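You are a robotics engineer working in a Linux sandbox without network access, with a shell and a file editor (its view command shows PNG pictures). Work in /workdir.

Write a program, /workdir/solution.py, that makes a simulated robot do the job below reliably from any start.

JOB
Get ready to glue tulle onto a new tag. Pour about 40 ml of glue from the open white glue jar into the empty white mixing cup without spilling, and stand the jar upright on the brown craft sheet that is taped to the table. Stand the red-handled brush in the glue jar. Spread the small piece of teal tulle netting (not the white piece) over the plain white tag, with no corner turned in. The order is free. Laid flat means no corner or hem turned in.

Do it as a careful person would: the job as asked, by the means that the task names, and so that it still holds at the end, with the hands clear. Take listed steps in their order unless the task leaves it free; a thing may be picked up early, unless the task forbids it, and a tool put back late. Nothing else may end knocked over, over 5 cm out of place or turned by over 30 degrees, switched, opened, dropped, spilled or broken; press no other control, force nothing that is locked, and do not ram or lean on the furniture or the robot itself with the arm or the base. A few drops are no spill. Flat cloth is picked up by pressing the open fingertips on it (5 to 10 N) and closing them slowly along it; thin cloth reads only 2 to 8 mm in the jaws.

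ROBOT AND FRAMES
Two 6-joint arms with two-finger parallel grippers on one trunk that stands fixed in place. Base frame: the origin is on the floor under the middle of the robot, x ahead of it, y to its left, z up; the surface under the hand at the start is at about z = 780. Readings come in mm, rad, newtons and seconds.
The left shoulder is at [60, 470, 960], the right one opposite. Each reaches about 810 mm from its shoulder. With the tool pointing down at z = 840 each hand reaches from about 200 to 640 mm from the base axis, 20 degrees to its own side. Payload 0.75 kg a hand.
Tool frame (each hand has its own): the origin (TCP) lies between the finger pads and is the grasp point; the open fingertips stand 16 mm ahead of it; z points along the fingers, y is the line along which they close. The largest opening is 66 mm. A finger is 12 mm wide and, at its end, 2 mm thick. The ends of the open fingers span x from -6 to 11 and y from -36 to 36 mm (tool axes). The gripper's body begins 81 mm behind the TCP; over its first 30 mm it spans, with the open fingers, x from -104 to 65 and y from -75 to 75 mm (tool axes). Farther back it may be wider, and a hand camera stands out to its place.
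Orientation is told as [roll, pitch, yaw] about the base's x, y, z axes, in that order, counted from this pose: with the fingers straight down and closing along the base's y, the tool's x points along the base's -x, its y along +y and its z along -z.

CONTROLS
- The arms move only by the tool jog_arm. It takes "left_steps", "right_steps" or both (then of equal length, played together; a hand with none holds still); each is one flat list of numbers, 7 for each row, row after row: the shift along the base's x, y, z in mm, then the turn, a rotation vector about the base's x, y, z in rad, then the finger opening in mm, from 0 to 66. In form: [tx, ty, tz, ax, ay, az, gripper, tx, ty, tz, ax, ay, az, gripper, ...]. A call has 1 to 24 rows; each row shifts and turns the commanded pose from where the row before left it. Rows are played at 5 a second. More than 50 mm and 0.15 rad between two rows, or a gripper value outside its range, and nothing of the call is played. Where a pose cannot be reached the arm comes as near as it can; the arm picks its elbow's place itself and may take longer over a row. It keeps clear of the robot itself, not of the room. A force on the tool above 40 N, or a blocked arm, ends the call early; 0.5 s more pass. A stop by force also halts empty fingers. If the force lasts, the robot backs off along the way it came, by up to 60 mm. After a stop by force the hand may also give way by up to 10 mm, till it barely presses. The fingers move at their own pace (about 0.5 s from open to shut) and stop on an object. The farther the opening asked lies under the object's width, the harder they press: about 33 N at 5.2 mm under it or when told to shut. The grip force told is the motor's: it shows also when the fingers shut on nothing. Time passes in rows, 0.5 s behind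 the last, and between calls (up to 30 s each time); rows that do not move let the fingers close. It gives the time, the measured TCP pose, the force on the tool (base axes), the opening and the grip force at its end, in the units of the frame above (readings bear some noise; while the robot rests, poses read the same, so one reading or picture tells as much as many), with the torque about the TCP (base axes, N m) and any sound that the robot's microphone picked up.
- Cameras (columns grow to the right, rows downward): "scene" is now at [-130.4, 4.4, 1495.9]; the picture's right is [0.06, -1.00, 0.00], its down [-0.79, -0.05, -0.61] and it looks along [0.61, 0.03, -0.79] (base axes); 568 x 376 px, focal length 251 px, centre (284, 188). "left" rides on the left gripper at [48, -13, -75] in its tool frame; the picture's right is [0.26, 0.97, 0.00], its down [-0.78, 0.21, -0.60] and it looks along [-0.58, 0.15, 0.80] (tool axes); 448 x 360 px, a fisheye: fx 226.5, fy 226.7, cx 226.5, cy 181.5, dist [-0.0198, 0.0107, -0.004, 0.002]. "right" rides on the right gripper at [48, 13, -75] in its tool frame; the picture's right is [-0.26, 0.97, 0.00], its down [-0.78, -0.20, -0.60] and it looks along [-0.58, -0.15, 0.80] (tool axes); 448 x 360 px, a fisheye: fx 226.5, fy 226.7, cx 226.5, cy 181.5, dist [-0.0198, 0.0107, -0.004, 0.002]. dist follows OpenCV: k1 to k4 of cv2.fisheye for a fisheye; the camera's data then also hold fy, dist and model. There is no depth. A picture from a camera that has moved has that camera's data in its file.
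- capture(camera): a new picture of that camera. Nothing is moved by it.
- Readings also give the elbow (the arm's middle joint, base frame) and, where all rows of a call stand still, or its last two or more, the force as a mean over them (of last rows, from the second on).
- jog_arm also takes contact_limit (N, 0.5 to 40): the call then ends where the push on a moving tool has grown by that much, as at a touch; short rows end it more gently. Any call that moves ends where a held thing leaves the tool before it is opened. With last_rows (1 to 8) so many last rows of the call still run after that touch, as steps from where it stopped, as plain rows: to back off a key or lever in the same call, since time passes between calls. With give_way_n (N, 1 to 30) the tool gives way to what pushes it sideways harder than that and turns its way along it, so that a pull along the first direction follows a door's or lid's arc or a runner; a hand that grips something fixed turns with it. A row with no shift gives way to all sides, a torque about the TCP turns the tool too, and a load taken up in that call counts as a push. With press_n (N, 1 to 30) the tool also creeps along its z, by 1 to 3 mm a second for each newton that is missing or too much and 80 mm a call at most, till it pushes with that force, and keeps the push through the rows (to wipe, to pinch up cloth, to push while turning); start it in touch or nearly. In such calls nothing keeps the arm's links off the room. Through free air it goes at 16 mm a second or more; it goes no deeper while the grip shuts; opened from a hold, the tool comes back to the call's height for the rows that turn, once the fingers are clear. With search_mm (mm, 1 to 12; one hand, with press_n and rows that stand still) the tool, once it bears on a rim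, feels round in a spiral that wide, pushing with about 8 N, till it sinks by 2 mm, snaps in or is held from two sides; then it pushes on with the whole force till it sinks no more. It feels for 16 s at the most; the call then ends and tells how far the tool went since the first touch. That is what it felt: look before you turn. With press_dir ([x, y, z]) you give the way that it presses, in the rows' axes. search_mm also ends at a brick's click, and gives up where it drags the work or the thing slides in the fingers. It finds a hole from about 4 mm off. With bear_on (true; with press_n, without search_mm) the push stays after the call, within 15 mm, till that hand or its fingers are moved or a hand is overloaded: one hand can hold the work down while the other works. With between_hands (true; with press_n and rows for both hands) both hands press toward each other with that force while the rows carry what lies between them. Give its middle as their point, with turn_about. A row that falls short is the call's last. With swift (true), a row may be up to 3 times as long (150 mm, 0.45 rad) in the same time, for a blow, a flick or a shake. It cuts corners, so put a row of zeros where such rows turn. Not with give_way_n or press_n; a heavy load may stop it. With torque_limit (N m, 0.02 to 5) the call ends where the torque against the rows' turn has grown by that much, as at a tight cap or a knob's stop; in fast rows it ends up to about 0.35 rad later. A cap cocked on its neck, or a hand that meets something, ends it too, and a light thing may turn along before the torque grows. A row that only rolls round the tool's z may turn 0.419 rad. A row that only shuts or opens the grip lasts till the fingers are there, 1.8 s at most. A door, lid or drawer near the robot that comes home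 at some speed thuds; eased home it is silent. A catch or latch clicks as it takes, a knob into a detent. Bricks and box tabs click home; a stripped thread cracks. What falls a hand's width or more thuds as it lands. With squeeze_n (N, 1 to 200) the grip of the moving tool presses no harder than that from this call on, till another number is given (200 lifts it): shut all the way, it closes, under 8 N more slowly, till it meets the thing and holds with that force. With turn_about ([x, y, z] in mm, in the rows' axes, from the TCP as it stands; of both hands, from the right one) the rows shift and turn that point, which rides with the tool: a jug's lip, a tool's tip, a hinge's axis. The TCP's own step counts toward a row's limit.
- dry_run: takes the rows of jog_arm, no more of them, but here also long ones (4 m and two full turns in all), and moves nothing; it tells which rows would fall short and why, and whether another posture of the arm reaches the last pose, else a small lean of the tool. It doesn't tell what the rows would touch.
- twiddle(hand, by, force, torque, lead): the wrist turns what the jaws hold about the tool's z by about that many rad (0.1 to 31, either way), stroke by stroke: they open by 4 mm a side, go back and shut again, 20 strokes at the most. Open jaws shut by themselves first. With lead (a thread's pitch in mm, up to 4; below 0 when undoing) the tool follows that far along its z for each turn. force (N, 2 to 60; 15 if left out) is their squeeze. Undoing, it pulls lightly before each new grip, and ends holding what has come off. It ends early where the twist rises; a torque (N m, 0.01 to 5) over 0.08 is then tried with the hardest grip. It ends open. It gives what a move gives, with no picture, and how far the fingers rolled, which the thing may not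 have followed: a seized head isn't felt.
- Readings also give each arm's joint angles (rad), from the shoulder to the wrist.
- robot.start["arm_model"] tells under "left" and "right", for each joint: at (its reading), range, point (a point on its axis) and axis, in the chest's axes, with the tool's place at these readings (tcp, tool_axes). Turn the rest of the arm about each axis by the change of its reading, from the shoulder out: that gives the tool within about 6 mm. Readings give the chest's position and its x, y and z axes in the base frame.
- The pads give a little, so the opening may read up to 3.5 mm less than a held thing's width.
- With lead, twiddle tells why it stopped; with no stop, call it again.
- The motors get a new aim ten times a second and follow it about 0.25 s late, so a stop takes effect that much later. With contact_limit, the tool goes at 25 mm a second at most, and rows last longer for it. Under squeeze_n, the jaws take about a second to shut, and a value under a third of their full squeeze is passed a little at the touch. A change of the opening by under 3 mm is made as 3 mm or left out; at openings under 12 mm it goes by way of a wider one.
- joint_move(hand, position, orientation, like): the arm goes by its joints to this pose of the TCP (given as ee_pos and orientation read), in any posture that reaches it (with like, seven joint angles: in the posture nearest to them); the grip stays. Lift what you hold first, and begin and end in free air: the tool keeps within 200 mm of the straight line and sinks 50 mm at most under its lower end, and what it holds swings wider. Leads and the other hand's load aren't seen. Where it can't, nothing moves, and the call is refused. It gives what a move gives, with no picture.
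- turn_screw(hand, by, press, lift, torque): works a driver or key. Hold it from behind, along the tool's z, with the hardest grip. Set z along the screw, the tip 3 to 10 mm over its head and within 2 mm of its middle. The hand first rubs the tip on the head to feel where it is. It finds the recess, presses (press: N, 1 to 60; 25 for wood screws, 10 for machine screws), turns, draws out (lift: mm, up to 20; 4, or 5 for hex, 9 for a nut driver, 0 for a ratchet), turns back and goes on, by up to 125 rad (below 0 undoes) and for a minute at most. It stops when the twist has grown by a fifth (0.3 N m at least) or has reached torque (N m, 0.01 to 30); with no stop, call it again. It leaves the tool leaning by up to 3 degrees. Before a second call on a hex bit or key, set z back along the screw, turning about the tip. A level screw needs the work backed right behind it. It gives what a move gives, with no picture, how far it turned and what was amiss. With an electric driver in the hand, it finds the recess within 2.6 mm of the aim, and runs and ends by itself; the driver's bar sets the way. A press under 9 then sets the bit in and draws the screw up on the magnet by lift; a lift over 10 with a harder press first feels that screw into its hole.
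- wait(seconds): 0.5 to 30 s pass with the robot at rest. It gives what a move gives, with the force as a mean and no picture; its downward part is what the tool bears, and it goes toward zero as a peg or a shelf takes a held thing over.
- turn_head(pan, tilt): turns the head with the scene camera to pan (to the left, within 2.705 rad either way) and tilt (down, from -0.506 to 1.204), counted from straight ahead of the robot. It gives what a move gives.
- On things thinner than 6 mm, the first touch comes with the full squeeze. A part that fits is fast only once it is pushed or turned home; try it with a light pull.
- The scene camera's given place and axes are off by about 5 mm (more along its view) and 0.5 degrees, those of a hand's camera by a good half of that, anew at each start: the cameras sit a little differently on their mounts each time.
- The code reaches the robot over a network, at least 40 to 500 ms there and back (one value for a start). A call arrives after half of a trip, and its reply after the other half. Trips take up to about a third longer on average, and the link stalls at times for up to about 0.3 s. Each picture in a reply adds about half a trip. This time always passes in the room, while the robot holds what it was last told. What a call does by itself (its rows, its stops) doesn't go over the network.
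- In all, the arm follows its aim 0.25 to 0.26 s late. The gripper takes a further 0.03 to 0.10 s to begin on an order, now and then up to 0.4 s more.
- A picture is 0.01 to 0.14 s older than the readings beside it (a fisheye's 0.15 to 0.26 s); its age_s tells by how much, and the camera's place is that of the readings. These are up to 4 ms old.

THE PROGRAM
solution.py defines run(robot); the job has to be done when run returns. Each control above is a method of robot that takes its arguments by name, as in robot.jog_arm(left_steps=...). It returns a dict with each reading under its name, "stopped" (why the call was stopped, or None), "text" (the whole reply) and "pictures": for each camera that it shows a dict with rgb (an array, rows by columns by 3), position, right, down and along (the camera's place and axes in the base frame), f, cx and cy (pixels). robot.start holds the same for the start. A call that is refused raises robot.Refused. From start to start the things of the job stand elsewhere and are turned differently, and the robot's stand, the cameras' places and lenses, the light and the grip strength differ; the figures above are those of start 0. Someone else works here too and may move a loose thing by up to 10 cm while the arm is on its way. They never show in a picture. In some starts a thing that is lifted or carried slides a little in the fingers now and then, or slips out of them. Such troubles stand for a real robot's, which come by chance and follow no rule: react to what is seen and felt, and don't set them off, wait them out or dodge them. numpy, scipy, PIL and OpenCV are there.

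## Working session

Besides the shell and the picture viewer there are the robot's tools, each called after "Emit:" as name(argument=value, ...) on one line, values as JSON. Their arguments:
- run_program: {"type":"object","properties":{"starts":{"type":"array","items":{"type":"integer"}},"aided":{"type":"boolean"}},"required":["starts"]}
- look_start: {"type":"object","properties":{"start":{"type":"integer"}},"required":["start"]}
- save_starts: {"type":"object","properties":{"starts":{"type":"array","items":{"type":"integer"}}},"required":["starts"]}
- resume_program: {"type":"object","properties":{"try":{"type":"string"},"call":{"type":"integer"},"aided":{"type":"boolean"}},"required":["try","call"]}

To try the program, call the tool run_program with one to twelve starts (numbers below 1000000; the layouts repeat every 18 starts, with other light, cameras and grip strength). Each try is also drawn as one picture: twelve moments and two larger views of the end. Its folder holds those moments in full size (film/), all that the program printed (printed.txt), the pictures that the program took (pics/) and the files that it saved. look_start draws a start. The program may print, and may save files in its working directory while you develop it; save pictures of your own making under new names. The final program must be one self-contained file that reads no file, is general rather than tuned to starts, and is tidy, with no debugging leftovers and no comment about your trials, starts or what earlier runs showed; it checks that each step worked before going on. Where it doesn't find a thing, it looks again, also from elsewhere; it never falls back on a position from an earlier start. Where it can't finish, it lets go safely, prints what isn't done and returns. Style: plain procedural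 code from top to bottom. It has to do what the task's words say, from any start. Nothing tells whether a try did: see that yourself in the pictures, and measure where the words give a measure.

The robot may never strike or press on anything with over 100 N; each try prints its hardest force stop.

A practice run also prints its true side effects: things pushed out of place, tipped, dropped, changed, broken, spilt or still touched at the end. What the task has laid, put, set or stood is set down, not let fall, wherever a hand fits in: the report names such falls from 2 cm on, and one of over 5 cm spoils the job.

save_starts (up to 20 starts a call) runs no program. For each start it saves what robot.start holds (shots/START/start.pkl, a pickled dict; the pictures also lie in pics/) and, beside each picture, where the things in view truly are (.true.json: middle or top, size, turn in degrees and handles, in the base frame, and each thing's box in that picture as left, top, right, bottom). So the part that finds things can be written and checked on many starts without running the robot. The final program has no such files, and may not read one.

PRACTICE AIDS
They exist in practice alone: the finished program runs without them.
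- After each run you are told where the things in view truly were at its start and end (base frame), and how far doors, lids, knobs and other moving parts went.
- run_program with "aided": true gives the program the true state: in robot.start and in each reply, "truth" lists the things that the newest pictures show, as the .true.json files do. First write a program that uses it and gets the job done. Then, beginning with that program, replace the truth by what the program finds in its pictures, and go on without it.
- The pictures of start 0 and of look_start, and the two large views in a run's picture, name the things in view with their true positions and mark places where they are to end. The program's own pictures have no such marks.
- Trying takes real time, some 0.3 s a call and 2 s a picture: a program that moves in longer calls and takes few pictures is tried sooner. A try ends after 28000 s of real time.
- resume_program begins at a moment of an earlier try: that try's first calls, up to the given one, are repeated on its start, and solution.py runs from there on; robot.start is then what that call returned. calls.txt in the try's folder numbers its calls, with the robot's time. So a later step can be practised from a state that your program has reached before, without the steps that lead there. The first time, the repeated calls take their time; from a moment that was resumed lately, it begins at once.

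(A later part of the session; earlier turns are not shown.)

Emit:
run_program(starts=[70,71,72,73,74,75,77,78,81,83,84,87], aided=true)

```text
start 70: the program ran to its end; ended at 289 s after 150 calls; force stops 0; side effects: none; picture: runs/027_start70/film.png
truly, at the start (base frame, mm): glue jar middle [463.0, 259.0, 822.0], turned 131.0 degrees; mixing cup middle [352.0, 231.0, 805.0], turned -17.0 degrees; craft sheet top [690.0, 120.0, 780.0], turned -90.0 degrees; glue brush middle [288.0, -5.0, 785.0], turned -90.0 degrees; tulle piece middle [440.0, -1.0, 783.0], its own corners [[400.0, 30.0, 780.0], [411.0, -42.0, 781.0], [480.0, -34.0, 781.0], [468.0, 41.0, 782.0]], 99% lying open; white chipboard tag top [342.0, 116.0, 781.0], turned -80.0 degrees; white chipboard tag middle [342.0, 116.0, 781.0], turned -80.0 degrees
truly, at the end (base frame, mm): glue jar middle [605.0, 250.0, 823.0], turned 156.0 degrees; mixing cup middle [352.0, 231.0, 805.0], turned -17.0 degrees; craft sheet top [690.0, 120.0, 780.0], turned -90.0 degrees; glue brush middle [623.0, 242.0, 866.0], turned 33.0 degrees; tulle piece middle [349.0, 115.0, 784.0], its own corners [[302.0, 132.0, 782.0], [332.0, 68.0, 781.0], [397.0, 95.0, 782.0], [363.0, 164.0, 785.0]], 99% lying open; white chipboard tag top [342.0, 116.0, 781.0], turned -80.0 degrees; heat tool middle [597.0, -429.0, 805.0], turned -65.0 degrees; brown chipboard tag middle [600.0, 480.0, 781.0], turned -87.0 degrees; grey chipboard tag middle [600.0, 680.0, 781.0], turned -88.0 degrees
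truly, parts that move: heat tool switch slides from 0 (shut) to 10 (open) mm: 0 at the start, 0 to 0 on the way, 0 at the end
The cup holds about 38 ml of glue.

start 71: the program ran to its end; ended at 317 s after 182 calls; force stops 0; side effects: none; picture: runs/027_start71/film.png
truly, at the start (base frame, mm): glue jar middle [511.0, 201.0, 822.0], turned -153.0 degrees; mixing cup middle [330.0, 199.0, 805.0], turned 33.0 degrees; craft sheet top [740.0, 70.0, 780.0], turned -90.0 degrees; glue brush middle [338.0, -55.0, 785.0], turned -90.0 degrees; tulle piece middle [490.0, -51.0, 783.0], its own corners [[450.0, -20.0, 780.0], [461.0, -92.0, 781.0], [530.0, -84.0, 781.0], [518.0, -9.0, 782.0]], 99% lying open; white chipboard tag top [488.0, 69.0, 781.0], turned -179.0 degrees; white chipboard tag middle [488.0, 69.0, 781.0], turned -179.0 degrees
truly, at the end (base frame, mm): glue jar middle [630.0, 208.0, 823.0], turned -131.0 degrees; mixing cup middle [330.0, 199.0, 805.0], turned 33.0 degrees; craft sheet top [740.0, 70.0, 780.0], turned -90.0 degrees; glue brush middle [641.0, 192.0, 865.0], turned 27.0 degrees; tulle piece middle [478.0, 81.0, 785.0], its own corners [[442.0, 117.0, 781.0], [445.0, 44.0, 782.0], [514.0, 44.0, 783.0], [506.0, 118.0, 789.0]], 94% lying open; white chipboard tag top [488.0, 69.0, 781.0], turned -179.0 degrees; heat tool middle [647.0, -479.0, 805.0], turned -65.0 degrees
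truly, parts that move: heat tool switch slides from 0 (shut) to 10 (open) mm: 0 at the start, 0 to 0 on the way, 0 at the end
The cup holds about 42 ml of glue.

start 72: the program ran to its end; ended at 518 s after 280 calls; force stops 1, the hardest at 40 N; side effects: none; picture: runs/027_start72/film.png
truly, at the start (base frame, mm): glue jar middle [492.0, 261.0, 822.0], turned 80.0 degrees; mixing cup middle [362.0, 340.0, 805.0], turned 40.0 degrees; craft sheet top [740.0, 120.0, 780.0], turned -90.0 degrees; glue brush middle [338.0, -5.0, 785.0], turned -90.0 degrees; tulle piece middle [490.0, -1.0, 783.0], its own corners [[450.0, 30.0, 780.0], [461.0, -42.0, 781.0], [530.0, -34.0, 781.0], [518.0, 41.0, 782.0]], 99% lying open; white chipboard tag top [370.0, 116.0, 781.0], turned -138.0 degrees; white chipboard tag middle [370.0, 116.0, 781.0], turned -138.0 degrees; brown chipboard tag middle [650.0, 480.0, 781.0], turned -87.0 degrees; tulle piece middle [688.0, 341.0, 783.0], its own corners [[625.0, 386.0, 781.0], [628.0, 289.0, 781.0], [750.0, 288.0, 781.0], [747.0, 395.0, 782.0]], 92% lying open
truly, at the end (base frame, mm): glue jar middle [653.0, 238.0, 823.0], turned 96.0 degrees; mixing cup middle [362.0, 340.0, 805.0], turned 40.0 degrees; craft sheet top [740.0, 120.0, 780.0], turned -90.0 degrees; glue brush middle [663.0, 223.0, 865.0], turned 35.0 degrees; tulle piece middle [367.0, 119.0, 786.0], its own corners [[358.0, 168.0, 782.0], [327.0, 115.0, 799.0], [372.0, 69.0, 788.0], [416.0, 129.0, 785.0]], 94% lying open; white chipboard tag top [370.0, 116.0, 781.0], turned -138.0 degrees; heat tool middle [647.0, -429.0, 805.0], turned -65.0 degrees
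truly, parts that move: heat tool switch slides from 0 (shut) to 10 (open) mm: 0 at the start, 0 to 0 on the way, 0 at the end
The cup holds about 41 ml of glue.

start 73: the program ran to its end; ended at 267 s after 154 calls; force stops 0; side effects: none; picture: runs/027_start73/film.png
truly, at the start (base frame, mm): glue jar middle [459.0, 446.0, 822.0], turned -43.0 degrees; mixing cup middle [308.0, 271.0, 805.0], turned -146.0 degrees; craft sheet top [690.0, 70.0, 780.0], turned -90.0 degrees; glue brush middle [288.0, -55.0, 785.0], turned -90.0 degrees; tulle piece middle [440.0, -51.0, 783.0], its own corners [[400.0, -20.0, 780.0], [411.0, -92.0, 781.0], [480.0, -84.0, 781.0], [468.0, -9.0, 782.0]], 99% lying open; white chipboard tag top [448.0, 129.0, 781.0], turned -145.0 degrees; white chipboard tag middle [448.0, 129.0, 781.0], turned -145.0 degrees; brown chipboard tag middle [600.0, 430.0, 781.0], turned -87.0 degrees; tulle piece middle [638.0, 291.0, 783.0], its own corners [[575.0, 336.0, 781.0], [578.0, 238.0, 781.0], [700.0, 238.0, 781.0], [697.0, 345.0, 782.0]], 92% lying open
truly, at the end (base frame, mm): glue jar middle [584.0, 189.0, 823.0], turned -50.0 degrees; mixing cup middle [308.0, 271.0, 805.0], turned -146.0 degrees; craft sheet top [690.0, 70.0, 780.0], turned -90.0 degrees; glue brush middle [591.0, 172.0, 866.0], turned 23.0 degrees; tulle piece middle [449.0, 124.0, 784.0], its own corners [[403.0, 146.0, 785.0], [429.0, 79.0, 782.0], [495.0, 101.0, 783.0], [466.0, 172.0, 784.0]], 99% lying open; white chipboard tag top [448.0, 129.0, 781.0], turned -145.0 degrees; heat tool middle [597.0, -479.0, 805.0], turned -65.0 degrees; grey chipboard tag middle [600.0, 630.0, 781.0], turned -88.0 degrees; brown chipboard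 tag middle [600.0, 430.0, 781.0], turned -87.0 degrees
truly, parts that move: embosser lever turns from -28 (shut) to 0 (open) degrees: -28 at the start, -28 to -28 on the way, -28 at the end; heat tool switch slides from 0 (shut) to 10 (open) mm: 0 at the start, 0 to 0 on the way, 0 at the end
The cup holds about 42 ml of glue.

start 74: the program ran to its end; ended at 284 s after 154 calls; force stops 0; side effects: none; picture: runs/027_start74/film.png
truly, at the start (base frame, mm): glue jar middle [502.0, 291.0, 822.0], turned -167.0 degrees; mixing cup middle [491.0, 174.0, 805.0], turned 109.0 degrees; craft sheet top [740.0, 70.0, 780.0], turned -90.0 degrees; glue brush middle [338.0, -55.0, 785.0], turned -90.0 degrees; tulle piece middle [490.0, -51.0, 783.0], its own corners [[450.0, -20.0, 780.0], [461.0, -92.0, 781.0], [530.0, -84.0, 781.0], [518.0, -9.0, 782.0]], 99% lying open; white chipboard tag top [451.0, 74.0, 781.0], turned -76.0 degrees; white chipboard tag middle [451.0, 74.0, 781.0], turned -76.0 degrees
truly, at the end (base frame, mm): glue jar middle [623.0, 166.0, 823.0], turned -151.0 degrees; mixing cup middle [491.0, 174.0, 805.0], turned 109.0 degrees; craft sheet top [740.0, 70.0, 780.0], turned -90.0 degrees; glue brush middle [629.0, 147.0, 865.0], turned 25.0 degrees; tulle piece middle [451.0, 72.0, 785.0], its own corners [[415.0, 97.0, 797.0], [425.0, 29.0, 783.0], [493.0, 43.0, 783.0], [474.0, 117.0, 783.0]], 96% lying open; white chipboard tag top [451.0, 74.0, 781.0], turned -76.0 degrees; heat tool middle [647.0, -479.0, 805.0], turned -65.0 degrees
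truly, parts that move: heat tool switch slides from 0 (shut) to 10 (open) mm: 0 at the start, 0 to 0 on the way, 0 at the end
The cup holds about 41 ml of glue.

start 75: the program ran to its end; ended at 315 s after 172 calls; force stops 0; side effects: none; picture: runs/027_start75/film.png
truly, at the start (base frame, mm): glue jar middle [483.0, 422.0, 822.0], turned -56.0 degrees; mixing cup middle [300.0, 343.0, 805.0], turned -153.0 degrees; craft sheet top [690.0, -30.0, 780.0], turned -90.0 degrees; glue brush middle [288.0, -155.0, 785.0], turned -90.0 degrees; tulle piece middle [440.0, -151.0, 783.0], its own corners [[400.0, -120.0, 780.0], [411.0, -192.0, 781.0], [480.0, -184.0, 781.0], [468.0, -109.0, 782.0]], 99% lying open; white chipboard tag top [353.0, 182.0, 781.0], turned 12.0 degrees; white chipboard tag middle [353.0, 182.0, 781.0], turned 12.0 degrees
truly, at the end (base frame, mm): glue jar middle [601.0, 75.0, 823.0], turned -56.0 degrees; mixing cup middle [300.0, 343.0, 805.0], turned -153.0 degrees; craft sheet top [690.0, -30.0, 780.0], turned -90.0 degrees; glue brush middle [611.0, 59.0, 865.0], turned 29.0 degrees; tulle piece middle [355.0, 182.0, 784.0], its own corners [[313.0, 210.0, 783.0], [327.0, 141.0, 782.0], [396.0, 151.0, 783.0], [380.0, 226.0, 785.0]], 98% lying open; white chipboard tag top [353.0, 182.0, 781.0], turned 12.0 degrees; heat tool middle [597.0, -579.0, 805.0], turned -65.0 degrees; grey chipboard tag middle [600.0, 530.0, 781.0], turned -88.0 degrees
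truly, parts that move: embosser lever turns from -28 (shut) to 0 (open) degrees: -28 at the start, -28 to -28 on the way, -28 at the end; heat tool switch slides from 0 (shut) to 10 (open) mm: 0 at the start, 0 to 0 on the way, 0 at the end
The cup holds about 43 ml of glue.

start 77: the program ran to its end; ended at 354 s after 159 calls; force stops 0; side effects: none; picture: runs/027_start77/film.png
truly, at the start (base frame, mm): glue jar middle [394.0, 213.0, 822.0], turned -102.0 degrees; mixing cup middle [351.0, 367.0, 805.0], turned 166.0 degrees; craft sheet top [740.0, 120.0, 780.0], turned -90.0 degrees; glue brush middle [338.0, -5.0, 785.0], turned -90.0 degrees; tulle piece middle [490.0, -1.0, 783.0], its own corners [[450.0, 30.0, 780.0], [461.0, -42.0, 781.0], [530.0, -34.0, 781.0], [518.0, 41.0, 782.0]], 99% lying open; white chipboard tag top [345.0, 95.0, 781.0], turned 15.0 degrees; white chipboard tag middle [345.0, 95.0, 781.0], turned 15.0 degrees
truly, at the end (base frame, mm): glue jar middle [631.0, 228.0, 823.0], turned -81.0 degrees; mixing cup middle [351.0, 367.0, 805.0], turned 166.0 degrees; craft sheet top [740.0, 120.0, 780.0], turned -90.0 degrees; glue brush middle [641.0, 213.0, 865.0], turned 35.0 degrees; tulle piece middle [345.0, 93.0, 785.0], its own corners [[308.0, 59.0, 782.0], [381.0, 58.0, 782.0], [384.0, 128.0, 783.0], [306.0, 122.0, 786.0]], 99% lying open; white chipboard tag top [345.0, 95.0, 781.0], turned 15.0 degrees; heat tool middle [647.0, -429.0, 805.0], turned -65.0 degrees
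The cup holds about 39 ml of glue.

start 78: the program ran to its end; ended at 237 s after 131 calls; force stops 0; side effects: none; picture: runs/027_start78/film.png
truly, at the start (base frame, mm): glue jar middle [405.0, 181.0, 822.0], turned -79.0 degrees; mixing cup middle [359.0, 297.0, 805.0], turned 107.0 degrees; craft sheet top [690.0, 70.0, 780.0], turned -90.0 degrees; glue brush middle [288.0, -55.0, 785.0], turned -90.0 degrees; tulle piece middle [440.0, -51.0, 783.0], its own corners [[400.0, -20.0, 780.0], [411.0, -92.0, 781.0], [480.0, -84.0, 781.0], [468.0, -9.0, 782.0]], 99% lying open; white chipboard tag top [377.0, 74.0, 781.0], turned -86.0 degrees; white chipboard tag middle [377.0, 74.0, 781.0], turned -86.0 degrees; brown chipboard tag middle [600.0, 430.0, 781.0], turned -87.0 degrees; tulle piece middle [638.0, 291.0, 783.0], its own corners [[575.0, 336.0, 781.0], [578.0, 239.0, 781.0], [700.0, 238.0, 781.0], [697.0, 345.0, 782.0]], 92% lying open
truly, at the end (base frame, mm): glue jar middle [591.0, 172.0, 823.0], turned -89.0 degrees; mixing cup middle [359.0, 297.0, 805.0], turned 107.0 degrees; craft sheet top [690.0, 70.0, 780.0], turned -90.0 degrees; glue brush middle [600.0, 156.0, 865.0], turned 30.0 degrees; tulle piece middle [375.0, 75.0, 784.0], its own corners [[330.0, 98.0, 782.0], [354.0, 30.0, 782.0], [420.0, 50.0, 783.0], [392.0, 122.0, 787.0]], 99% lying open; white chipboard tag top [377.0, 74.0, 781.0], turned -86.0 degrees; heat tool middle [597.0, -479.0, 805.0], turned -65.0 degrees; grey chipboard tag middle [600.0, 630.0, 781.0], turned -88.0 degrees; brown chipboard tag middle [600.0, 430.0, 781.0], turned -87.0 degrees
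The cup holds about 37 ml of glue.

start 81: the program ran to its end; ended at 320 s after 174 calls; force stops 0; side effects: none; picture: runs/027_start81/film.png
truly, at the start (base frame, mm): glue jar middle [499.0, 396.0, 822.0], turned -91.0 degrees; mixing cup middle [348.0, 353.0, 805.0], turned -27.0 degrees; craft sheet top [740.0, 70.0, 780.0], turned -90.0 degrees; glue brush middle [338.0, -55.0, 785.0], turned -90.0 degrees; tulle piece middle [490.0, -51.0, 783.0], its own corners [[450.0, -20.0, 780.0], [461.0, -92.0, 781.0], [530.0, -84.0, 781.0], [518.0, -9.0, 782.0]], 99% lying open; white chipboard tag top [455.0, 140.0, 781.0], turned -141.0 degrees; white chipboard tag middle [455.0, 140.0, 781.0], turned -141.0 degrees
truly, at the end (base frame, mm): glue jar middle [627.0, 174.0, 823.0], turned -86.0 degrees; mixing cup middle [348.0, 353.0, 805.0], turned -27.0 degrees; craft sheet top [740.0, 70.0, 780.0], turned -90.0 degrees; glue brush middle [628.0, 154.0, 866.0], turned 20.0 degrees; tulle piece middle [458.0, 135.0, 784.0], its own corners [[410.0, 153.0, 784.0], [441.0, 88.0, 782.0], [505.0, 115.0, 783.0], [472.0, 184.0, 784.0]], 99% lying open; white chipboard tag top [455.0, 140.0, 781.0], turned -141.0 degrees; heat tool middle [647.0, -479.0, 805.0], turned -65.0 degrees
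truly, parts that move: heat tool switch slides from 0 (shut) to 10 (open) mm: 0 at the start, 0 to 0 on the way, 0 at the end
The cup holds about 41 ml of glue.

start 83: the program ran to its end; ended at 338 s after 166 calls; force stops 0; side effects: none; picture: runs/027_start83/film.png
truly, at the start (base frame, mm): glue jar middle [423.0, 470.0, 822.0], turned 128.0 degrees; mixing cup middle [271.0, 485.0, 805.0], turned -111.0 degrees; craft sheet top [690.0, -30.0, 780.0], turned -90.0 degrees; glue brush middle [288.0, -155.0, 785.0], turned -90.0 degrees; tulle piece middle [440.0, -151.0, 783.0], its own corners [[400.0, -120.0, 780.0], [411.0, -192.0, 781.0], [480.0, -184.0, 781.0], [468.0, -109.0, 782.0]], 99% lying open; white chipboard tag top [352.0, 313.0, 781.0], turned 139.0 degrees; heat tool switch middle [602.0, -590.0, 834.0], slid to 0.0 (shut 0.0, open 10.0); heat tool middle [597.0, -579.0, 805.0], turned -65.0 degrees; paper towel middle [639.0, -299.0, 782.0], its own corners [[611.0, -216.0, 782.0], [561.0, -338.0, 781.0], [668.0, -382.0, 780.0], [718.0, -260.0, 781.0]], 100% lying open; white chipboard tag middle [352.0, 313.0, 781.0], turned 139.0 degrees; sponge middle [715.0, -580.0, 796.0]
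truly, at the end (base frame, mm): glue jar middle [573.0, 70.0, 823.0], turned 72.0 degrees; mixing cup middle [271.0, 485.0, 805.0], turned -111.0 degrees; craft sheet top [690.0, -30.0, 780.0], turned -90.0 degrees; glue brush middle [576.0, 51.0, 865.0], turned 13.0 degrees; tulle piece middle [351.0, 307.0, 784.0], its own corners [[301.0, 316.0, 783.0], [343.0, 257.0, 782.0], [401.0, 296.0, 781.0], [356.0, 357.0, 790.0]], 99% lying open; white chipboard tag top [352.0, 313.0, 781.0], turned 139.0 degrees; white chipboard tag middle [352.0, 313.0, 781.0], turned 139.0 degrees; heat tool middle [597.0, -579.0, 805.0], turned -65.0 degrees; grey chipboard tag middle [600.0, 530.0, 781.0], turned -88.0 degrees
truly, parts that move: heat tool switch slides from 0 (shut) to 10 (open) mm: 0 at the start, 0 to 0 on the way, 0 at the end; embosser lever turns from -28 (shut) to 0 (open) degrees: -28 at the start, -28 to -28 on the way, -28 at the end
The cup holds about 37 ml of glue.

start 84: the program ran to its end; ended at 334 s after 210 calls; force stops 0; side effects: none; picture: runs/027_start84/film.png
truly, at the start (base frame, mm): glue jar middle [388.0, 258.0, 822.0], turned 92.0 degrees; mixing cup middle [357.0, 429.0, 805.0], turned 167.0 degrees; craft sheet top [690.0, -30.0, 780.0], turned -90.0 degrees; glue brush middle [288.0, -155.0, 785.0], turned -90.0 degrees; tulle piece middle [440.0, -151.0, 783.0], its own corners [[400.0, -120.0, 780.0], [411.0, -192.0, 781.0], [480.0, -184.0, 781.0], [468.0, -109.0, 782.0]], 99% lying open; white chipboard tag top [353.0, 127.0, 781.0], turned -144.0 degrees; white chipboard tag middle [353.0, 127.0, 781.0], turned -144.0 degrees
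truly, at the end (base frame, mm): glue jar middle [579.0, 69.0, 823.0], turned 69.0 degrees; mixing cup middle [357.0, 429.0, 805.0], turned 167.0 degrees; craft sheet top [690.0, -30.0, 780.0], turned -90.0 degrees; glue brush middle [581.0, 50.0, 866.0], turned -3.0 degrees; tulle piece middle [354.0, 123.0, 784.0], its own corners [[308.0, 146.0, 784.0], [333.0, 78.0, 782.0], [399.0, 99.0, 783.0], [372.0, 171.0, 785.0]], 99% lying open; white chipboard tag top [353.0, 127.0, 781.0], turned -144.0 degrees; heat tool middle [597.0, -579.0, 805.0], turned -65.0 degrees; grey chipboard tag middle [600.0, 530.0, 781.0], turned -88.0 degrees
truly, parts that move: embosser lever turns from -28 (shut) to 0 (open) degrees: -28 at the start, -28 to -28 on the way, -28 at the end
The cup holds about 42 ml of glue.

start 87: the program ran to its end; ended at 271 s after 140 calls; force stops 0; side effects: none; picture: runs/027_start87/film.png
truly, at the start (base frame, mm): glue jar middle [443.0, 182.0, 822.0], turned -88.0 degrees; mixing cup middle [287.0, 153.0, 805.0], turned 162.0 degrees; craft sheet top [690.0, 70.0, 780.0], turned -90.0 degrees; glue brush middle [288.0, -55.0, 785.0], turned -90.0 degrees; tulle piece middle [440.0, -51.0, 783.0], its own corners [[400.0, -20.0, 780.0], [411.0, -92.0, 781.0], [480.0, -84.0, 781.0], [468.0, -9.0, 782.0]], 99% lying open; white chipboard tag top [450.0, 74.0, 782.0], turned 105.0 degrees; white chipboard tag middle [450.0, 74.0, 781.0], turned 105.0 degrees; tulle piece middle [638.0, 291.0, 783.0], its own corners [[575.0, 336.0, 781.0], [578.0, 238.0, 781.0], [700.0, 238.0, 781.0], [697.0, 345.0, 782.0]], 92% lying open; brown chipboard tag middle [600.0, 430.0, 781.0], turned -87.0 degrees
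truly, at the end (base frame, mm): glue jar middle [577.0, 173.0, 823.0], turned -58.0 degrees; mixing cup middle [287.0, 153.0, 805.0], turned 162.0 degrees; craft sheet top [690.0, 70.0, 780.0], turned -90.0 degrees; glue brush middle [583.0, 156.0, 865.0], turned 29.0 degrees; tulle piece middle [451.0, 71.0, 784.0], its own corners [[402.0, 82.0, 782.0], [440.0, 22.0, 781.0], [500.0, 56.0, 783.0], [459.0, 121.0, 786.0]], 100% lying open; white chipboard tag top [450.0, 74.0, 782.0], turned 105.0 degrees; heat tool middle [597.0, -479.0, 805.0], turned -65.0 degrees; grey chipboard tag middle [600.0, 630.0, 781.0], turned -88.0 degrees; brown chipboard tag middle [600.0, 430.0, 781.0], turned -87.0 degrees
truly, parts that move: heat tool switch slides from 0 (shut) to 10 (open) mm: 0 at the start, 0 to 0 on the way, 0 at the end
The cup holds about 40 ml of glue.
```

```bash
cd /workdir; grep -H -E "TROUBLE|STOPPED" runs/027_start*/dev.txt | cut -c1-220; grep -H -E "sight error|OVER" runs/027_start*/dev.txt | cut -c6-200; grep -v -E "grip|rim|crust" runs/027_start72/dev.txt | cut -c1-180 | head -70
```

```text
runs/027_start72/dev.txt:60s#9 STOPPED right stopped in row 10 (right hand): the force on the tool passed its limit at 40 N (the readings are from after the stop); the commanded pose is now the measured one 0.00
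runs/027_start72/dev.txt:94s#14 TROUBLE Unfinished('the fingers missed the tulle')
runs/027_start72/dev.txt:121s#20 TROUBLE Unfinished('the fingers missed the tulle')
runs/027_start72/dev.txt:153s#26 TROUBLE Unfinished('the fingers missed the tulle')
runs/027_start72/dev.txt:275s#41 STOPPED left stopped in row 11 (left hand): the held thing left the tool; the commanded pose is now the measured one 0.00
runs/027_start72/dev.txt:275s#41 TROUBLE Unfinished('the jar slipped out of the fingers')
runs/027_start72/dev.txt:313s#48 STOPPED left stopped in row 18 (left hand): the held thing left the tool; the commanded pose is now the measured one 0.00
runs/027_start72/dev.txt:313s#48 TROUBLE Unfinished('the jar slipped out of the fingers')
runs/027_start77/dev.txt:142s#19 STOPPED left stopped in row 16 (left hand): the held thing left the tool; the commanded pose is now the measured one 0.00
runs/027_start77/dev.txt:142s#19 TROUBLE Unfinished('the jar slipped out of the fingers')
027_start70/dev.txt:35s#7 OVER 81.5 -127.8 0.97 T[440.0 -1.00 783.0] cz [0, 1, 1, 2] top 9.0 open 0.99 off[76.2 -132.2]
027_start70/dev.txt:65s#11   sight error [0.90 7.2 1.70]
027_start70/dev.txt:88s#12 OVER 5.2 -1.96 0.99 T[349.0 115.0 784.0] cz [2, 1, 2, 5] top 11.0 open 0.99 off[6.7 -2.20]
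027_start71/dev.txt:37s#7 OVER 117.5 0.35 0.92 T[490.0 -51.0 783.0] cz [0, 1, 1, 2] top 9.0 open 0.99 off[120.0 -0.09]
027_start71/dev.txt:78s#12   sight error [-13.6 5.2 -1.77]
027_start71/dev.txt:97s#13 OVER -10.6 -9.2 0.92 T[478.0 81.0 785.0] cz [1, 2, 3, 9] top 11.0 open 0.94 off[-12.2 -9.8]
027_start72/dev.txt:36s#7 OVER 170.6 5.5 1.09 T[490.0 -1.00 783.0] cz [0, 1, 1, 2] top 9.0 open 0.99 off[167.2 10.9]
027_start72/dev.txt:103s#16 OVER 133.1 63.7 1.08 T[505.0 62.0 783.0] cz [1, 0, 1, 3] top 8.0 open 1.0 off[130.5 64.2]
027_start72/dev.txt:131s#22 OVER 131.6 62.9 1.04 T[504.0 63.0 783.0] cz [0, 0, 1, 3] top 9.0 open 0.97 off[129.1 64.1]
027_start72/dev.txt:163s#28 OVER 132.7 58.9 1.05 T[501.0 60.0 783.0] cz [0, 7, 2, 4] top 8.0 open 0.99 off[129.3 59.9]
027_start72/dev.txt:208s#33   sight error [12.3 0.07 -0.55]
027_start72/dev.txt:228s#34 OVER -5.8 -0.99 0.95 T[367.0 119.0 786.0] cz [2, 19, 8, 5] top 19.0 open 0.94 off[-4.2 -0.22]
027_start73/dev.txt:34s#7 OVER 140.0 -107.0 0.93 T[440.0 -51.0 783.0] cz [0, 1, 1, 2] top 9.0 open 0.99 off[142.9 -109.8]
027_start73/dev.txt:51s#10   sight error [-6.1 10.5 2.26]
027_start73/dev.txt:71s#11 OVER 4.3 -2.15 1.00 T[449.0 124.0 784.0] cz [5, 2, 3, 4] top 11.0 open 0.99 off[4.7 -2.05]
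027_start74/dev.txt:33s#7 OVER 7.1 -127.9 1.01 T[490.0 -51.0 783.0] cz [0, 1, 1, 2] top 9.0 open 0.99 off[7.6 -130.7]
027_start74/dev.txt:79s#13   sight error [3.1 -2.31 2.20]
027_start74/dev.txt:97s#14 OVER 0.54 -2.74 1.00 T[451.0 72.0 785.0] cz [17, 3, 3, 3] top 17.0 open 0.96 off[-0.48 -1.94]
027_start75/dev.txt:35s#7 OVER -343.4 -27.5 1.02 T[440.0 -151.0 783.0] cz [0, 1, 1, 2] top 9.0 open 0.99 off[-343.8 -15.9]
027_start75/dev.txt:93s#14   sight error [0.06 2.06 1.39]
027_start75/dev.txt:115s#15 OVER -0.85 -2.63 1.00 T[355.0 182.0 784.0] cz [3, 2, 3, 5] top 12.0 open 0.98 off[-0.42 -1.96]
027_start77/dev.txt:38s#7 OVER -129.4 -114.6 1.00 T[490.0 -1.00 783.0] cz [0, 1, 1, 2] top 9.0 open 0.99 off[-130.3 -115.2]
027_start77/dev.txt:63s#10   sight error [-1.17 1.12 1.40]
027_start77/dev.txt:92s#11 OVER -2.26 -0.18 0.97 T[345.0 93.0 785.0] cz [2, 2, 3, 6] top 11.0 open 0.99 off[-1.93 0.52]
027_start78/dev.txt:31s#7 OVER 59.4 -130.1 0.99 T[440.0 -51.0 783.0] cz [0, 1, 1, 2] top 9.0 open 0.99 off[54.1 -129.1]
027_start78/dev.txt:48s#10   sight error [2.58 -0.73 1.50]
027_start78/dev.txt:68s#11 OVER -0.68 1.20 1.01 T[375.0 75.0 784.0] cz [2, 2, 3, 7] top 11.0 open 0.99 off[-1.93 1.14]
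027_start81/dev.txt:34s#7 OVER 164.5 -96.2 0.98 T[490.0 -51.0 783.0] cz [0, 1, 1, 2] top 9.0 open 0.99 off[170.5 -93.0]
027_start81/dev.txt:96s#14   sight error [-2.78 1.81 0.55]
027_start81/dev.txt:114s#15 OVER 6.2 -0.67 1.04 T[458.0 135.0 784.0] cz [4, 2, 3, 4] top 11.0 open 0.99 off[5.8 -0.82]
027_start83/dev.txt:41s#7 OVER 293.4 363.3 1.01 T[440.0 -151.0 783.0] cz [0, 1, 1, 2] top 9.0 open 0.99 off[292.5 370.8]
027_start83/dev.txt:106s#14   sight error [-0.59 1.67 1.75]
027_start83/dev.txt:136s#15 OVER 4.5 4.0 1.01 T[351.0 307.0 784.0] cz [3, 2, 1, 10] top 11.0 open 0.99 off[5.2 3.2]
027_start84/dev.txt:36s#7 OVER 270.5 -101.0 1.01 T[440.0 -151.0 783.0] cz [0, 1, 1, 2] top 9.0 open 0.99 off[276.0 -93.0]
027_start84/dev.txt:93s#13   sight error [-0.70 -0.10 1.62]
027_start84/dev.txt:128s#16 OVER 3.1 -1.07 1.01 T[354.0 123.0 784.0] cz [4, 2, 3, 5] top 12.0 open 0.99 off[3.8 -1.54]
027_start87/dev.txt:34s#7 OVER 44.0 115.7 0.99 T[440.0 -51.0 783.0] cz [0, 1, 1, 2] top 9.0 open 0.99 off[42.0 118.2]
027_start87/dev.txt:56s#10   sight error [-2.47 4.8 1.11]
027_start87/dev.txt:76s#11 OVER -0.10 3.2 1.02 T[451.0 71.0 784.0] cz [2, 1, 3, 6] top 11.0 open 1.0 off[-0.19 3.2]
23s#5   survey jar [491.0 244.0 881.9] (0.76) err[-0.96 -17.0]
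23s#5   survey cup [364.9 318.7 830.7] (0.54, 0.38, 0.54, 0.64) err[2.86 -21.3]
23s#5   survey tag [372.6 89.6 777.3] (0.47, 0.43, 0.32, 0.64, 0.61) err[2.65 -26.4]
23s#5   survey tulle [498.8 -23.2 782.0] (1.04) err[8.8 -22.2]
23s#5   survey brush [317.2 -31.1 782.8] (1.00) err[-20.8 -26.1]
33s#6   notice tag ([373.5 102.4 782.8], 0.77) err[3.5 -13.6]
36s#7   notice tulle ([495.1 -17.5 782.0], 1.05) err[5.1 -16.5]
36s#7 OVER 170.6 5.5 1.09 T[490.0 -1.00 783.0] cz [0, 1, 1, 2] top 9.0 open 0.99 off[167.2 10.9]
46s#8   notice tulle ([486.3 10.9 782.0], 1.00) err[-3.7 11.9]
48s#9   notice tulle ([492.7 10.2 782.0], 1.03) err[2.75 11.2]
54s#9   sunk [0.91 1.23 3.7] [1.60 0.20 6.5]
57s#9   pressed [1.01 1.63 3.6] [1.50 2.20 7.9]
60s#9 STOPPED right stopped in row 10 (right hand): the force on the tool passed its limit at 40 N (the readings are from after the stop); the commanded pose is now the measured on
62s#9   slid [19.4 72.4 0.00] T[508.0 64.0 783.0] cz [0, 1, 1, 4] top 10.0 open 0.99
72s#10   notice tulle ([515.4 50.5 782.0], 1.02) err[7.4 -13.5]
72s#10 plan 28.2 [-1.00 -0.08 0.00] 6.0 [-0.85 0.52 0.00] 5606.0 T[508.0 64.0 783.0] cz [0, 1, 1, 4] top 10.0 open 0.99
75s#11   notice tulle ([513.6 51.3 782.0], 1.05) err[5.6 -12.7]
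77s#12   hem offset 5.2 0.04
83s#13   hem offset -0.75 0.05
86s#13   sunk [1.49 -0.60 4.2] [5.9 -5.9 5.2]
88s#13   pressed [2.29 -1.60 1.75] [-5.8 6.3 6.0]
88s#14   hem offset 0.25 0.05
88s#14   down -1.43 0.66 782.7 T[509.0 62.0 782.0] cz [0, 0, 1, 4] top 6.0 open 1.0
94s#14 PINCH 0.00 11.9 lean 6.0 T[500.0 62.0 782.0] cz [1, 0, 1, 4] top 7.0 open 1.0
94s#14 TROUBLE Unfinished('the fingers missed the tulle')
100s#15   notice tag ([373.6 102.1 783.4], 0.77) err[3.6 -13.9]
103s#16   notice tulle ([511.2 48.8 782.0], 1.04) err[6.2 -13.2]
103s#16 OVER 133.1 63.7 1.08 T[505.0 62.0 783.0] cz [1, 0, 1, 3] top 8.0 open 1.0 off[130.5 64.2]
103s#16 plan 28.4 [-1.00 -0.10 0.00] 6.0 [-0.85 0.53 0.00] 5613.0 T[505.0 62.0 783.0] cz [1, 0, 1, 3] top 8.0 open 1.0
106s#17   notice tulle ([511.4 50.0 782.0], 1.05) err[6.4 -12.0]
108s#18   hem offset 5.2 0.04
110s#19   hem offset -0.75 0.04
114s#19   sunk [-1.90 -0.65 1.75] [14.7 -14.0 2.50]
116s#19   pressed [0.20 -2.55 1.65] [14.9 -13.8 7.2]
116s#20   hem offset -0.75 0.05
116s#20   down 1.72 1.40 782.6 T[507.0 61.0 782.0] cz [1, 0, 1, 3] top 8.0 open 1.0
121s#20 PINCH 0.00 8.8 lean 6.0 T[499.0 61.0 783.0] cz [0, 1, 0, 4] top 8.0 open 0.95
121s#20 TROUBLE Unfinished('the fingers missed the tulle')
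128s#21   notice tag ([373.8 101.9 783.6], 0.75) err[3.8 -14.1]
131s#22   notice tulle ([509.8 49.3 782.0], 1.04) err[5.8 -13.7]
131s#22 OVER 131.6 62.9 1.04 T[504.0 63.0 783.0] cz [0, 0, 1, 3] top 9.0 open 0.97 off[129.1 64.1]
131s#22 plan 31.7 [-0.97 -0.26 0.00] 6.0 [-0.85 0.53 0.00] 5410.0 T[504.0 63.0 783.0] cz [0, 0, 1, 3] top 9.0 open 0.97
134s#23   notice tulle ([509.0 50.3 782.0], 1.05) err[5.0 -12.7]
137s#24   hem offset 5.2 0.04
143s#25   hem offset -0.25 0.04
146s#25   sunk [-1.01 0.74 1.95] [7.3 -8.4 8.1]
148s#25   pressed [-0.91 0.94 1.85] [3.6 -3.8 7.4]
148s#26   hem offset 0.25 0.04
148s#26   down 1.05 -2.49 782.8 T[504.0 63.0 783.0] cz [0, 0, 1, 2] top 9.0 open 0.99
153s#26 PINCH 0.30 9.5 lean 6.0 T[497.0 59.0 783.0] cz [0, 14, 3, 3] top 14.0 open 0.93
153s#26 TROUBLE Unfinished('the fingers missed the tulle')
160s#27   notice tag ([373.9 101.5 783.3], 0.76) err[3.9 -14.5]
163s#28   notice tulle ([507.7 45.2 782.0], 1.04) err[6.7 -14.8]
163s#28 OVER 132.7 58.9 1.05 T[501.0 60.0 783.0] cz [0, 7, 2, 4] top 8.0 open 0.99 off[129.3 59.9]
163s#28 plan 27.7 [-1.00 -0.09 0.00] 6.0 [-0.85 0.53 0.00] 5441.0 T[501.0 60.0 783.0] cz [0, 7, 2, 4] top 8.0 open 0.99
165s#29   notice tulle ([506.8 46.3 782.0], 1.05) err[5.8 -13.7]
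172s#30   hem offset 4.8 0.04
175s#30   sunk [2.04 2.79 1.35] [-1.00 2.80 10.2]
178s#30   pressed [-0.56 3.6 1.55] [-9.9 13.0 5.3]
178s#31   hem offset 5.2 0.05
178s#31   down -4.2 -4.8 782.5 T[497.0 61.0 782.0] cz [0, 9, 3, 3] top 9.0 open 0.97
188s#31   sunk [1.83 -0.15 0.40] [-4.9 3.5 4.4]
191s#31   pressed [2.43 -0.65 0.10] [-6.6 7.7 7.4]
191s#32   hem offset 4.2 0.04
191s#32   down -6.7 3.5 782.6 T[494.0 63.0 783.0] cz [0, 11, 4, 3] top 11.0 open 0.97
196s#32   sunk [-0.45 -0.17 7.8] [8.8 -8.4 3.9]
199s#32   pressed [1.75 -2.67 -0.10] [5.0 -5.0 10.2]
199s#33   hem offset 0.75 0.04
199s#33   down -0.56 2.21 782.5 T[493.0 63.0 783.0] cz [0, 12, 3, 3] top 12.0 open 0.96
208s#33 PINCH 1.00 11.1 lean 6.0 T[485.0 61.0 787.0] cz [0, 16, 18, 0] top 28.0 open 0.73
```

```bash
cd /workdir && cat > tools/pinches.py <<'EOF'
import sys,glob,re
for d in sorted(sum([glob.glob(f'/workdir/runs/{r}_start*') for r in sys.argv[1:]],[])):
    cur=None
    for l in open(d+'/dev.txt'):
        w=l.split(None,1)[1].strip() if ' ' in l else ''
        if w.startswith('plan'): cur=[d[-11:], re.search(r'\[.*?\]',w).group(0), []]; downs=0
        elif cur and w.startswith('hem offset'): cur[2].append(w.split()[2])
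        elif cur and w.startswith('down'): cur[2].append('|')
        elif cur and w.startswith('PINCH'): print(cur[0],cur[1],' '.join(cur[2]),'->',' '.join(w.split()[1:5]), w[w.index('cz'):], end='\n' if float(w.split()[1])<0.35 else '')
        elif cur and w.startswith('OVER'): 
            if 'off' in w: print('  ==>',w[w.index('cz'):w.index('off')]) if abs(float(w.split()[1]))<40 else None
            cur=None
EOF
python3 tools/pinches.py 025 027
```

```text
025_start36 [-0.18 0.98 0.00] 5.8 0.75 -0.25 | -> 0.60 8.6 lean 4.0 cz [9, 1, 1, 7] top 10.0 open 0.96  ==> cz [4, 2, 3, 7] top 11.0 open 0.99 
025_start37 [-0.14 0.99 0.00] -2.75 -1.25 | -> 1.20 8.2 lean 16.0 cz [10, 0, 0, 9] top 10.0 open 0.94  ==> cz [2, 2, 3, 12] top 12.0 open 0.98 
025_start38 [-0.33 0.94 0.00] 1.25 0.75 | -> 1.00 11.2 lean 22.0 cz [8, 0, 0, 21] top 21.0 open 0.92  ==> cz [9, 0, 3, 4] top 10.0 open 0.96 
025_start39 [-0.13 0.99 0.00] 1.75 -4.8 | -> 0.90 8.1 lean 4.0 cz [9, 0, 1, 7] top 10.0 open 0.96  ==> cz [3, 2, 3, 5] top 11.0 open 1.0 
025_start40 [0.98 0.20 0.00] 2.75 0.25 | -> 0.00 9.8 lean 18.0 cz [0, 1, 6, 5] top 7.0 open 0.98
  ==> cz [0, 0, 2, 3] top 8.0 open 0.98 
025_start40 [-0.07 1.00 0.00] 5.2 0.25 0.25 | -> 1.40 10.4 lean 0.00 cz [9, 0, 1, 8] top 9.0 open 0.92  ==> cz [3, 0, 3, 5] top 10.0 open 0.96 
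025_start41 [-0.13 0.99 0.00] 0.75 -0.25 | -> 1.10 10.4 lean 14.0 cz [10, 0, 0, 7] top 15.0 open 0.9  ==> cz [2, 2, 4, 6] top 11.0 open 0.97 
025_start42 [-0.11 0.99 0.00] -0.25 -0.25 | -> 1.50 8.4 lean 16.0 cz [6, 0, 0, 25] top 25.0 open 0.9  ==> cz [4, 1, 3, 12] top 12.0 open 0.99 
025_start47 [-0.18 0.98 0.00] 2.25 -4.8 | -1.25 | -> 1.00 9.2 lean 4.0 cz [8, 0, 0, 7] top 11.0 open 0.94  ==> cz [3, 2, 2, 5] top 11.0 open 1.0 
025_start48 [-0.21 0.98 0.00] 2.25 -0.75 | -1.75 | -> 1.20 12.5 lean 4.0 cz [10, 0, 1, 10] top 10.0 open 0.92  ==> cz [4, 2, 3, 5] top 11.0 open 0.99 
025_start53 [-0.14 0.99 0.00] -3.8 -3.8 | -> 0.60 8.9 lean 36.0 cz [8, 1, 1, 17] top 17.0 open 0.94  ==> cz [3, 2, 3, 12] top 12.0 open 0.99 
027_start70 [-0.10 1.00 0.00] -2.75 -3.2 | 0.75 | -> 1.40 11.2 lean 0.00 cz [10, 0, 0, 7] top 13.0 open 0.91  ==> cz [2, 1, 2, 5] top 11.0 open 0.99 
027_start71 [-0.15 0.99 0.00] -4.8 -4.8 | 3.8 | 4.2 | -> 1.50 19.3 lean 36.0 cz [11, 1, 1, 10] top 13.0 open 0.87  ==> cz [1, 2, 3, 9] top 11.0 open 0.94 
027_start72 [-1.00 -0.08 0.00] 5.2 -0.75 0.25 | -> 0.00 11.9 lean 6.0 cz [1, 0, 1, 4] top 7.0 open 1.0
027_start72 [-1.00 -0.10 0.00] 5.2 -0.75 -0.75 | -> 0.00 8.8 lean 6.0 cz [0, 1, 0, 4] top 8.0 open 0.95
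027_start72 [-0.97 -0.26 0.00] 5.2 -0.25 0.25 | -> 0.30 9.5 lean 6.0 cz [0, 14, 3, 3] top 14.0 open 0.93
027_start72 [-1.00 -0.09 0.00] 4.8 5.2 | 4.2 | 0.75 | -> 1.00 11.1 lean 6.0 cz [0, 16, 18, 0] top 28.0 open 0.73  ==> cz [2, 19, 8, 5] top 19.0 open 0.94 
027_start73 [-0.13 0.99 0.00] -3.8 -2.25 | -> 1.20 10.2 lean 16.0 cz [11, 0, 0, 5] top 12.0 open 0.92  ==> cz [5, 2, 3, 4] top 11.0 open 0.99 
027_start74 [-0.19 0.98 0.00] -0.25 1.75 | -> 1.40 12.2 lean 14.0 cz [15, 0, 1, 12] top 16.0 open 0.88  ==> cz [17, 3, 3, 3] top 17.0 open 0.96 
027_start75 [-0.11 0.99 0.00] 0.25 -0.25 | -0.75 | -> 1.20 11.5 lean 4.0 cz [9, 0, 1, 7] top 10.0 open 0.94  ==> cz [3, 2, 3, 5] top 12.0 open 0.98 
027_start77 [-0.13 0.99 0.00] 1.25 0.25 | -> 0.80 11.9 lean 14.0 cz [11, 0, 0, 17] top 17.0 open 0.89  ==> cz [2, 2, 3, 6] top 11.0 open 0.99 
027_start78 [-0.11 0.99 0.00] -1.75 -0.75 | -> 1.20 8.5 lean 14.0 cz [6, 0, 0, 14] top 16.0 open 0.92  ==> cz [2, 2, 3, 7] top 11.0 open 0.99 
027_start81 [-0.37 0.93 0.00] 0.75 0.25 | -0.75 | -> 1.10 8.8 lean 6.0 cz [7, 1, 1, 8] top 10.0 open 0.95  ==> cz [4, 2, 3, 4] top 11.0 open 0.99 
027_start83 [-0.06 1.00 0.00] 2.25 1.75 | -2.75 | -> 1.40 8.9 lean 6.0 cz [6, 1, 1, 14] top 14.0 open 0.94  ==> cz [3, 2, 1, 10] top 11.0 open 0.99 
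027_start84 [-0.22 0.98 0.00] 2.25 -1.25 | -> 1.10 10.6 lean 10.0 cz [9, 0, 1, 7] top 12.0 open 0.92  ==> cz [4, 2, 3, 5] top 12.0 open 0.99 
027_start87 [-0.13 0.99 0.00] 0.25 -1.25 | -> 1.50 8.9 lean 20.0 cz [8, 0, 1, 8] top 11.0 open 0.94  ==> cz [2, 1, 3, 6] top 11.0 open 1.0 
```

```bash
cd /workdir && sed -n '6,34p' runs/027_start71/dev.txt | cut -c1-180; echo; grep -n -B7 -A3 "slipped" runs/027_start72/dev.txt runs/027_start77/dev.txt | cut -c14-190
```

```text
34s#6   notice tag ([486.4 80.9 777.6], 0.79) err[-1.59 11.9]
37s#7   notice tulle ([488.2 -36.6 782.0], 1.04) err[-1.82 14.4]
37s#7 OVER 117.5 0.35 0.92 T[490.0 -51.0 783.0] cz [0, 1, 1, 2] top 9.0 open 0.99 off[120.0 -0.09]
37s#7 plan 19.6 [-0.15 0.99 0.00] 30.0 [-0.01 1.00 0.00] 4797.0 T[490.0 -51.0 783.0] cz [0, 1, 1, 2] top 9.0 open 0.99
42s#8   notice tulle ([501.5 -39.9 782.0], 1.04) err[11.5 11.1]
47s#9   hem offset -4.8 0.03
50s#9   sunk [-0.25 -0.33 3.4] [-16.3 27.6 5.9]
52s#9   pressed [0.95 -1.93 3.2] [-7.5 12.7 7.5]
52s#10   hem offset -4.8 0.03
52s#10   down 3.9 0.18 784.2 T[492.0 -55.0 783.0] cz [0, 1, 1, 4] top 10.0 open 0.99
59s#10   sunk [-0.90 -0.47 0.00] [-12.3 19.6 5.2]
62s#10   pressed [-0.40 -1.47 -0.30] [-4.0 3.3 8.2]
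62s#11   hem offset 3.8 0.03
62s#11   down -3.7 1.07 783.9 T[490.0 -53.0 782.0] cz [1, 1, 1, 6] top 10.0 open 0.99
71s#11   sunk [0.92 -4.7 4.8] [2.60 -4.3 4.6]
73s#11   pressed [1.22 -5.4 -0.10] [3.6 -8.3 8.0]
73s#12   hem offset 4.2 0.02
73s#12   down -8.8 -0.83 783.8 T[488.0 -50.0 782.0] cz [0, 1, 1, 5] top 11.0 open 1.0
78s#12 PINCH 1.50 19.3 lean 36.0 T[487.0 -45.0 784.0] cz [11, 1, 1, 10] top 13.0 open 0.87
78s#12   sight error [-13.6 5.2 -1.77]
79s#12   lifted [-1.87 0.81 -9.3] T[485.0 -44.0 789.0] cz [23, 0, 1, 26] top 28.0 open 0.85
88s#12   laid T[478.0 80.0 788.0] cz [18, 2, 3, 20] top 23.0 open 0.87 [1.10 -2.30 5.1]
97s#13   notice tag ([486.3 78.9 778.9], 0.73) err[-1.68 9.9]
97s#13   notice tulle ([477.0 89.4 782.0], 0.94) err[-0.99 8.4]
97s#13 OVER -10.6 -9.2 0.92 T[478.0 81.0 785.0] cz [1, 2, 3, 9] top 11.0 open 0.94 off[-12.2 -9.8]
109s#14   sheet [738.0 58.0 780.0] 0.33 0.20
116s#15   clutter 0.01 635.2
116s#15   notice bare spot ([632.3 194.4 780.0], -0.02) err[-107.7 124.4]
118s#16   clutter 0.01 637.8

t72/dev.txt-80-250s#37   notice cup ([368.2 335.2 837.2], 0.55) err[6.2 -4.8]
t72/dev.txt-81-253s#38   notice jar ([497.5 255.3 881.6], 0.84) err[5.5 -5.7]
t72/dev.txt-82-259s#39   crust [492.5 243.9 867.6] [-4.9 -11.3 2.59] 0.83 0.26
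t72/dev.txt-83-263s#40   crust [489.3 243.5 866.8] [-3.2 -0.40 -0.80] 0.62 0.37
t72/dev.txt-84-268s#41   crust [487.7 244.4 866.2] [-1.61 0.90 -0.55] 0.49 0.29
t72/dev.txt-85-272s#41 jar shut 54.2 [22.9] [-2.22 -1.68 -2.54]
t72/dev.txt-86-275s#41 STOPPED left stopped in row 11 (left hand): the held thing left the tool; the commanded pose is now the measured one 0.00
t72/dev.txt:87:275s#41 TROUBLE Unfinished('the jar slipped out of the fingers')
t72/dev.txt-88-284s#42   clutter 0.01 637.3
t72/dev.txt-89-284s#42   notice bare spot ([644.3 215.4 780.0], -0.02) err[-95.7 95.4]
t72/dev.txt-90-288s#43   notice cup ([369.3 337.4 837.1], 0.57) err[7.3 -2.56]
t72/dev.txt-91-291s#44   notice jar ([470.1 255.5 885.3], 0.69) err[-0.95 -4.5]
t72/dev.txt-92-293s#45   notice jar ([476.5 255.6 881.8], 0.86) err[5.5 -4.4]
t72/dev.txt-93-300s#46   crust [471.1 242.3 867.8] [-5.4 -13.4 2.79] 0.83 0.27
t72/dev.txt-94-302s#47   crust [468.3 242.4 865.5] [-2.76 0.16 -2.31] 0.61 0.35
t72/dev.txt-95-305s#48   crust [465.8 242.8 865.0] [-2.56 0.42 -0.50] 0.49 0.33
t72/dev.txt-96-308s#48 jar shut 55.5 [22.2] [-1.11 -0.53 -5.3]
t72/dev.txt-97-313s#48 STOPPED left stopped in row 18 (left hand): the held thing left the tool; the commanded pose is now the measured one 0.00
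t72/dev.txt:98:313s#48 TROUBLE Unfinished('the jar slipped out of the fingers')
t72/dev.txt-99-322s#49   clutter 0.01 638.1
t72/dev.txt-100-322s#49   notice bare spot ([645.8 216.9 780.0], -0.02) err[-94.2 96.9]
t72/dev.txt-101-325s#50   notice cup ([369.4 337.0 837.2], 0.67) err[7.4 -3.0]

t77/dev.txt-28-117s#15   notice cup ([350.6 368.8 837.6], 0.77) err[-0.39 1.80]
t77/dev.txt-29-121s#16   notice jar ([392.5 214.6 880.7], 0.86) err[-1.48 1.58]
t77/dev.txt-30-128s#17   crust [393.8 209.5 866.2] [1.29 -5.1 1.15] 0.75 0.32
t77/dev.txt-31-132s#18   crust [393.0 209.4 866.2] [-0.84 -0.14 0.03] 0.64 0.38
t77/dev.txt-32-135s#19   crust [391.9 209.4 866.2] [-1.04 0.03 -0.01] 0.59 0.35
t77/dev.txt-33-138s#19 jar shut 53.8 [30.0] [0.19 -1.69 -4.9]
t77/dev.txt-34-142s#19 STOPPED left stopped in row 16 (left hand): the held thing left the tool; the commanded pose is now the measured one 0.00
t77/dev.txt:35:142s#19 TROUBLE Unfinished('the jar slipped out of the fingers')
t77/dev.txt-36-152s#20   clutter 0.01 620.2
t77/dev.txt-37-152s#20   notice bare spot ([629.0 223.4 780.0], -0.02) err[-111.0 103.4]
t77/dev.txt-38-156s#21   notice cup ([350.5 368.8 836.8], 0.81) err[-0.54 1.78]
```

```bash
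cd /workdir && sed -n '102,150p' runs/027_start72/dev.txt | cut -c1-150 | grep -v rim; grep -H "jar shut" runs/02[567]_start*/dev.txt | cut -c6-90 | awk '{print $1,$4,$5,$6,$7,$8}' | column -c 200
```

```text
328s#51   notice jar ([361.6 251.7 885.4], 0.75) err[-0.42 -6.3]
334s#52   crust [357.6 237.6 866.8] [-3.9 -14.1 1.79] 0.76 0.28
337s#53   crust [354.4 238.6 863.7] [-3.3 0.98 -3.1] 0.54 0.34
339s#54   crust [352.4 239.7 862.7] [-2.01 1.13 -0.98] 0.63 0.32
342s#54 jar shut 54.3 [21.7] [0.18 -1.60 -4.5]
349s#55   grip [0.14 -0.66 4.6] 0.29 54.0 J[331.0 254.0 866.0] tilt 2
352s#56   grip [-0.11 -0.44 4.5] 0.24 54.0 J[332.0 254.0 870.0] tilt 23
355s#57   grip [-0.11 -0.44 4.5] 0.07 51.7 J[341.0 283.0 885.0] tilt 40
362s#58   grip [-0.11 -0.44 4.5] 0.07 51.7 J[347.0 292.0 889.0] tilt 40
362s#59   grip [-0.11 -0.44 4.5] 0.06 51.7 J[347.0 292.0 889.0] tilt 40
362s#60   grip [-0.11 -0.44 4.5] 0.06 51.7 J[347.0 292.0 889.0] tilt 40
362s#60 PORTION 51.0 0.35 J[347.0 292.0 889.0] tilt 40
371s#61   grip [-0.11 -0.44 4.5] 0.07 51.7 J[345.0 292.0 887.0] tilt 40
371s#62   grip [-0.11 -0.44 4.5] 0.07 51.7 J[345.0 292.0 887.0] tilt 40
371s#63   grip [-0.11 -0.44 4.5] 0.07 51.7 J[345.0 292.0 888.0] tilt 40
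371s#63 PORTION 57.0 0.00 J[345.0 292.0 888.0] tilt 40
380s#64   grip [-0.11 -0.44 4.5] 0.07 51.7 J[347.0 291.0 886.0] tilt 40
380s#65   grip [-0.11 -0.44 4.5] 0.07 51.7 J[347.0 290.0 886.0] tilt 40
380s#66   grip [-0.11 -0.44 4.5] 0.05 51.7 J[347.0 290.0 886.0] tilt 40
380s#66 PORTION 63.0 5.2 J[347.0 290.0 886.0] tilt 40
390s#67   grip [-0.11 -0.44 4.5] 0.08 51.7 J[346.0 293.0 885.0] tilt 39
390s#68   grip [-0.11 -0.44 4.5] 0.06 51.7 J[346.0 293.0 885.0] tilt 39
390s#69   grip [-0.11 -0.44 4.5] 0.07 51.7 J[346.0 293.0 885.0] tilt 39
390s#69 PORTION 69.0 26.3 J[346.0 293.0 885.0] tilt 39
400s#70   grip [-0.11 -0.44 4.5] 0.06 51.2 J[348.0 292.0 885.0] tilt 36
400s#71   grip [-0.11 -0.44 4.5] 0.06 51.2 J[348.0 292.0 885.0] tilt 36
400s#72   grip [-0.11 -0.44 4.5] 0.08 51.2 J[348.0 292.0 885.0] tilt 36
400s#72 PORTION 71.5 40.5 J[348.0 292.0 885.0] tilt 36
413s#73   grip [-7.2 -1.16 3.2] 0.25 51.2 J[648.0 232.0 835.0] tilt 10
416s#73   sunk [0.48 1.04 6.2] [4.5 -4.2 6.7]
418s#73   pressed [1.28 1.64 5.9] [-2.70 2.00 7.8]bash: column: command not found
```

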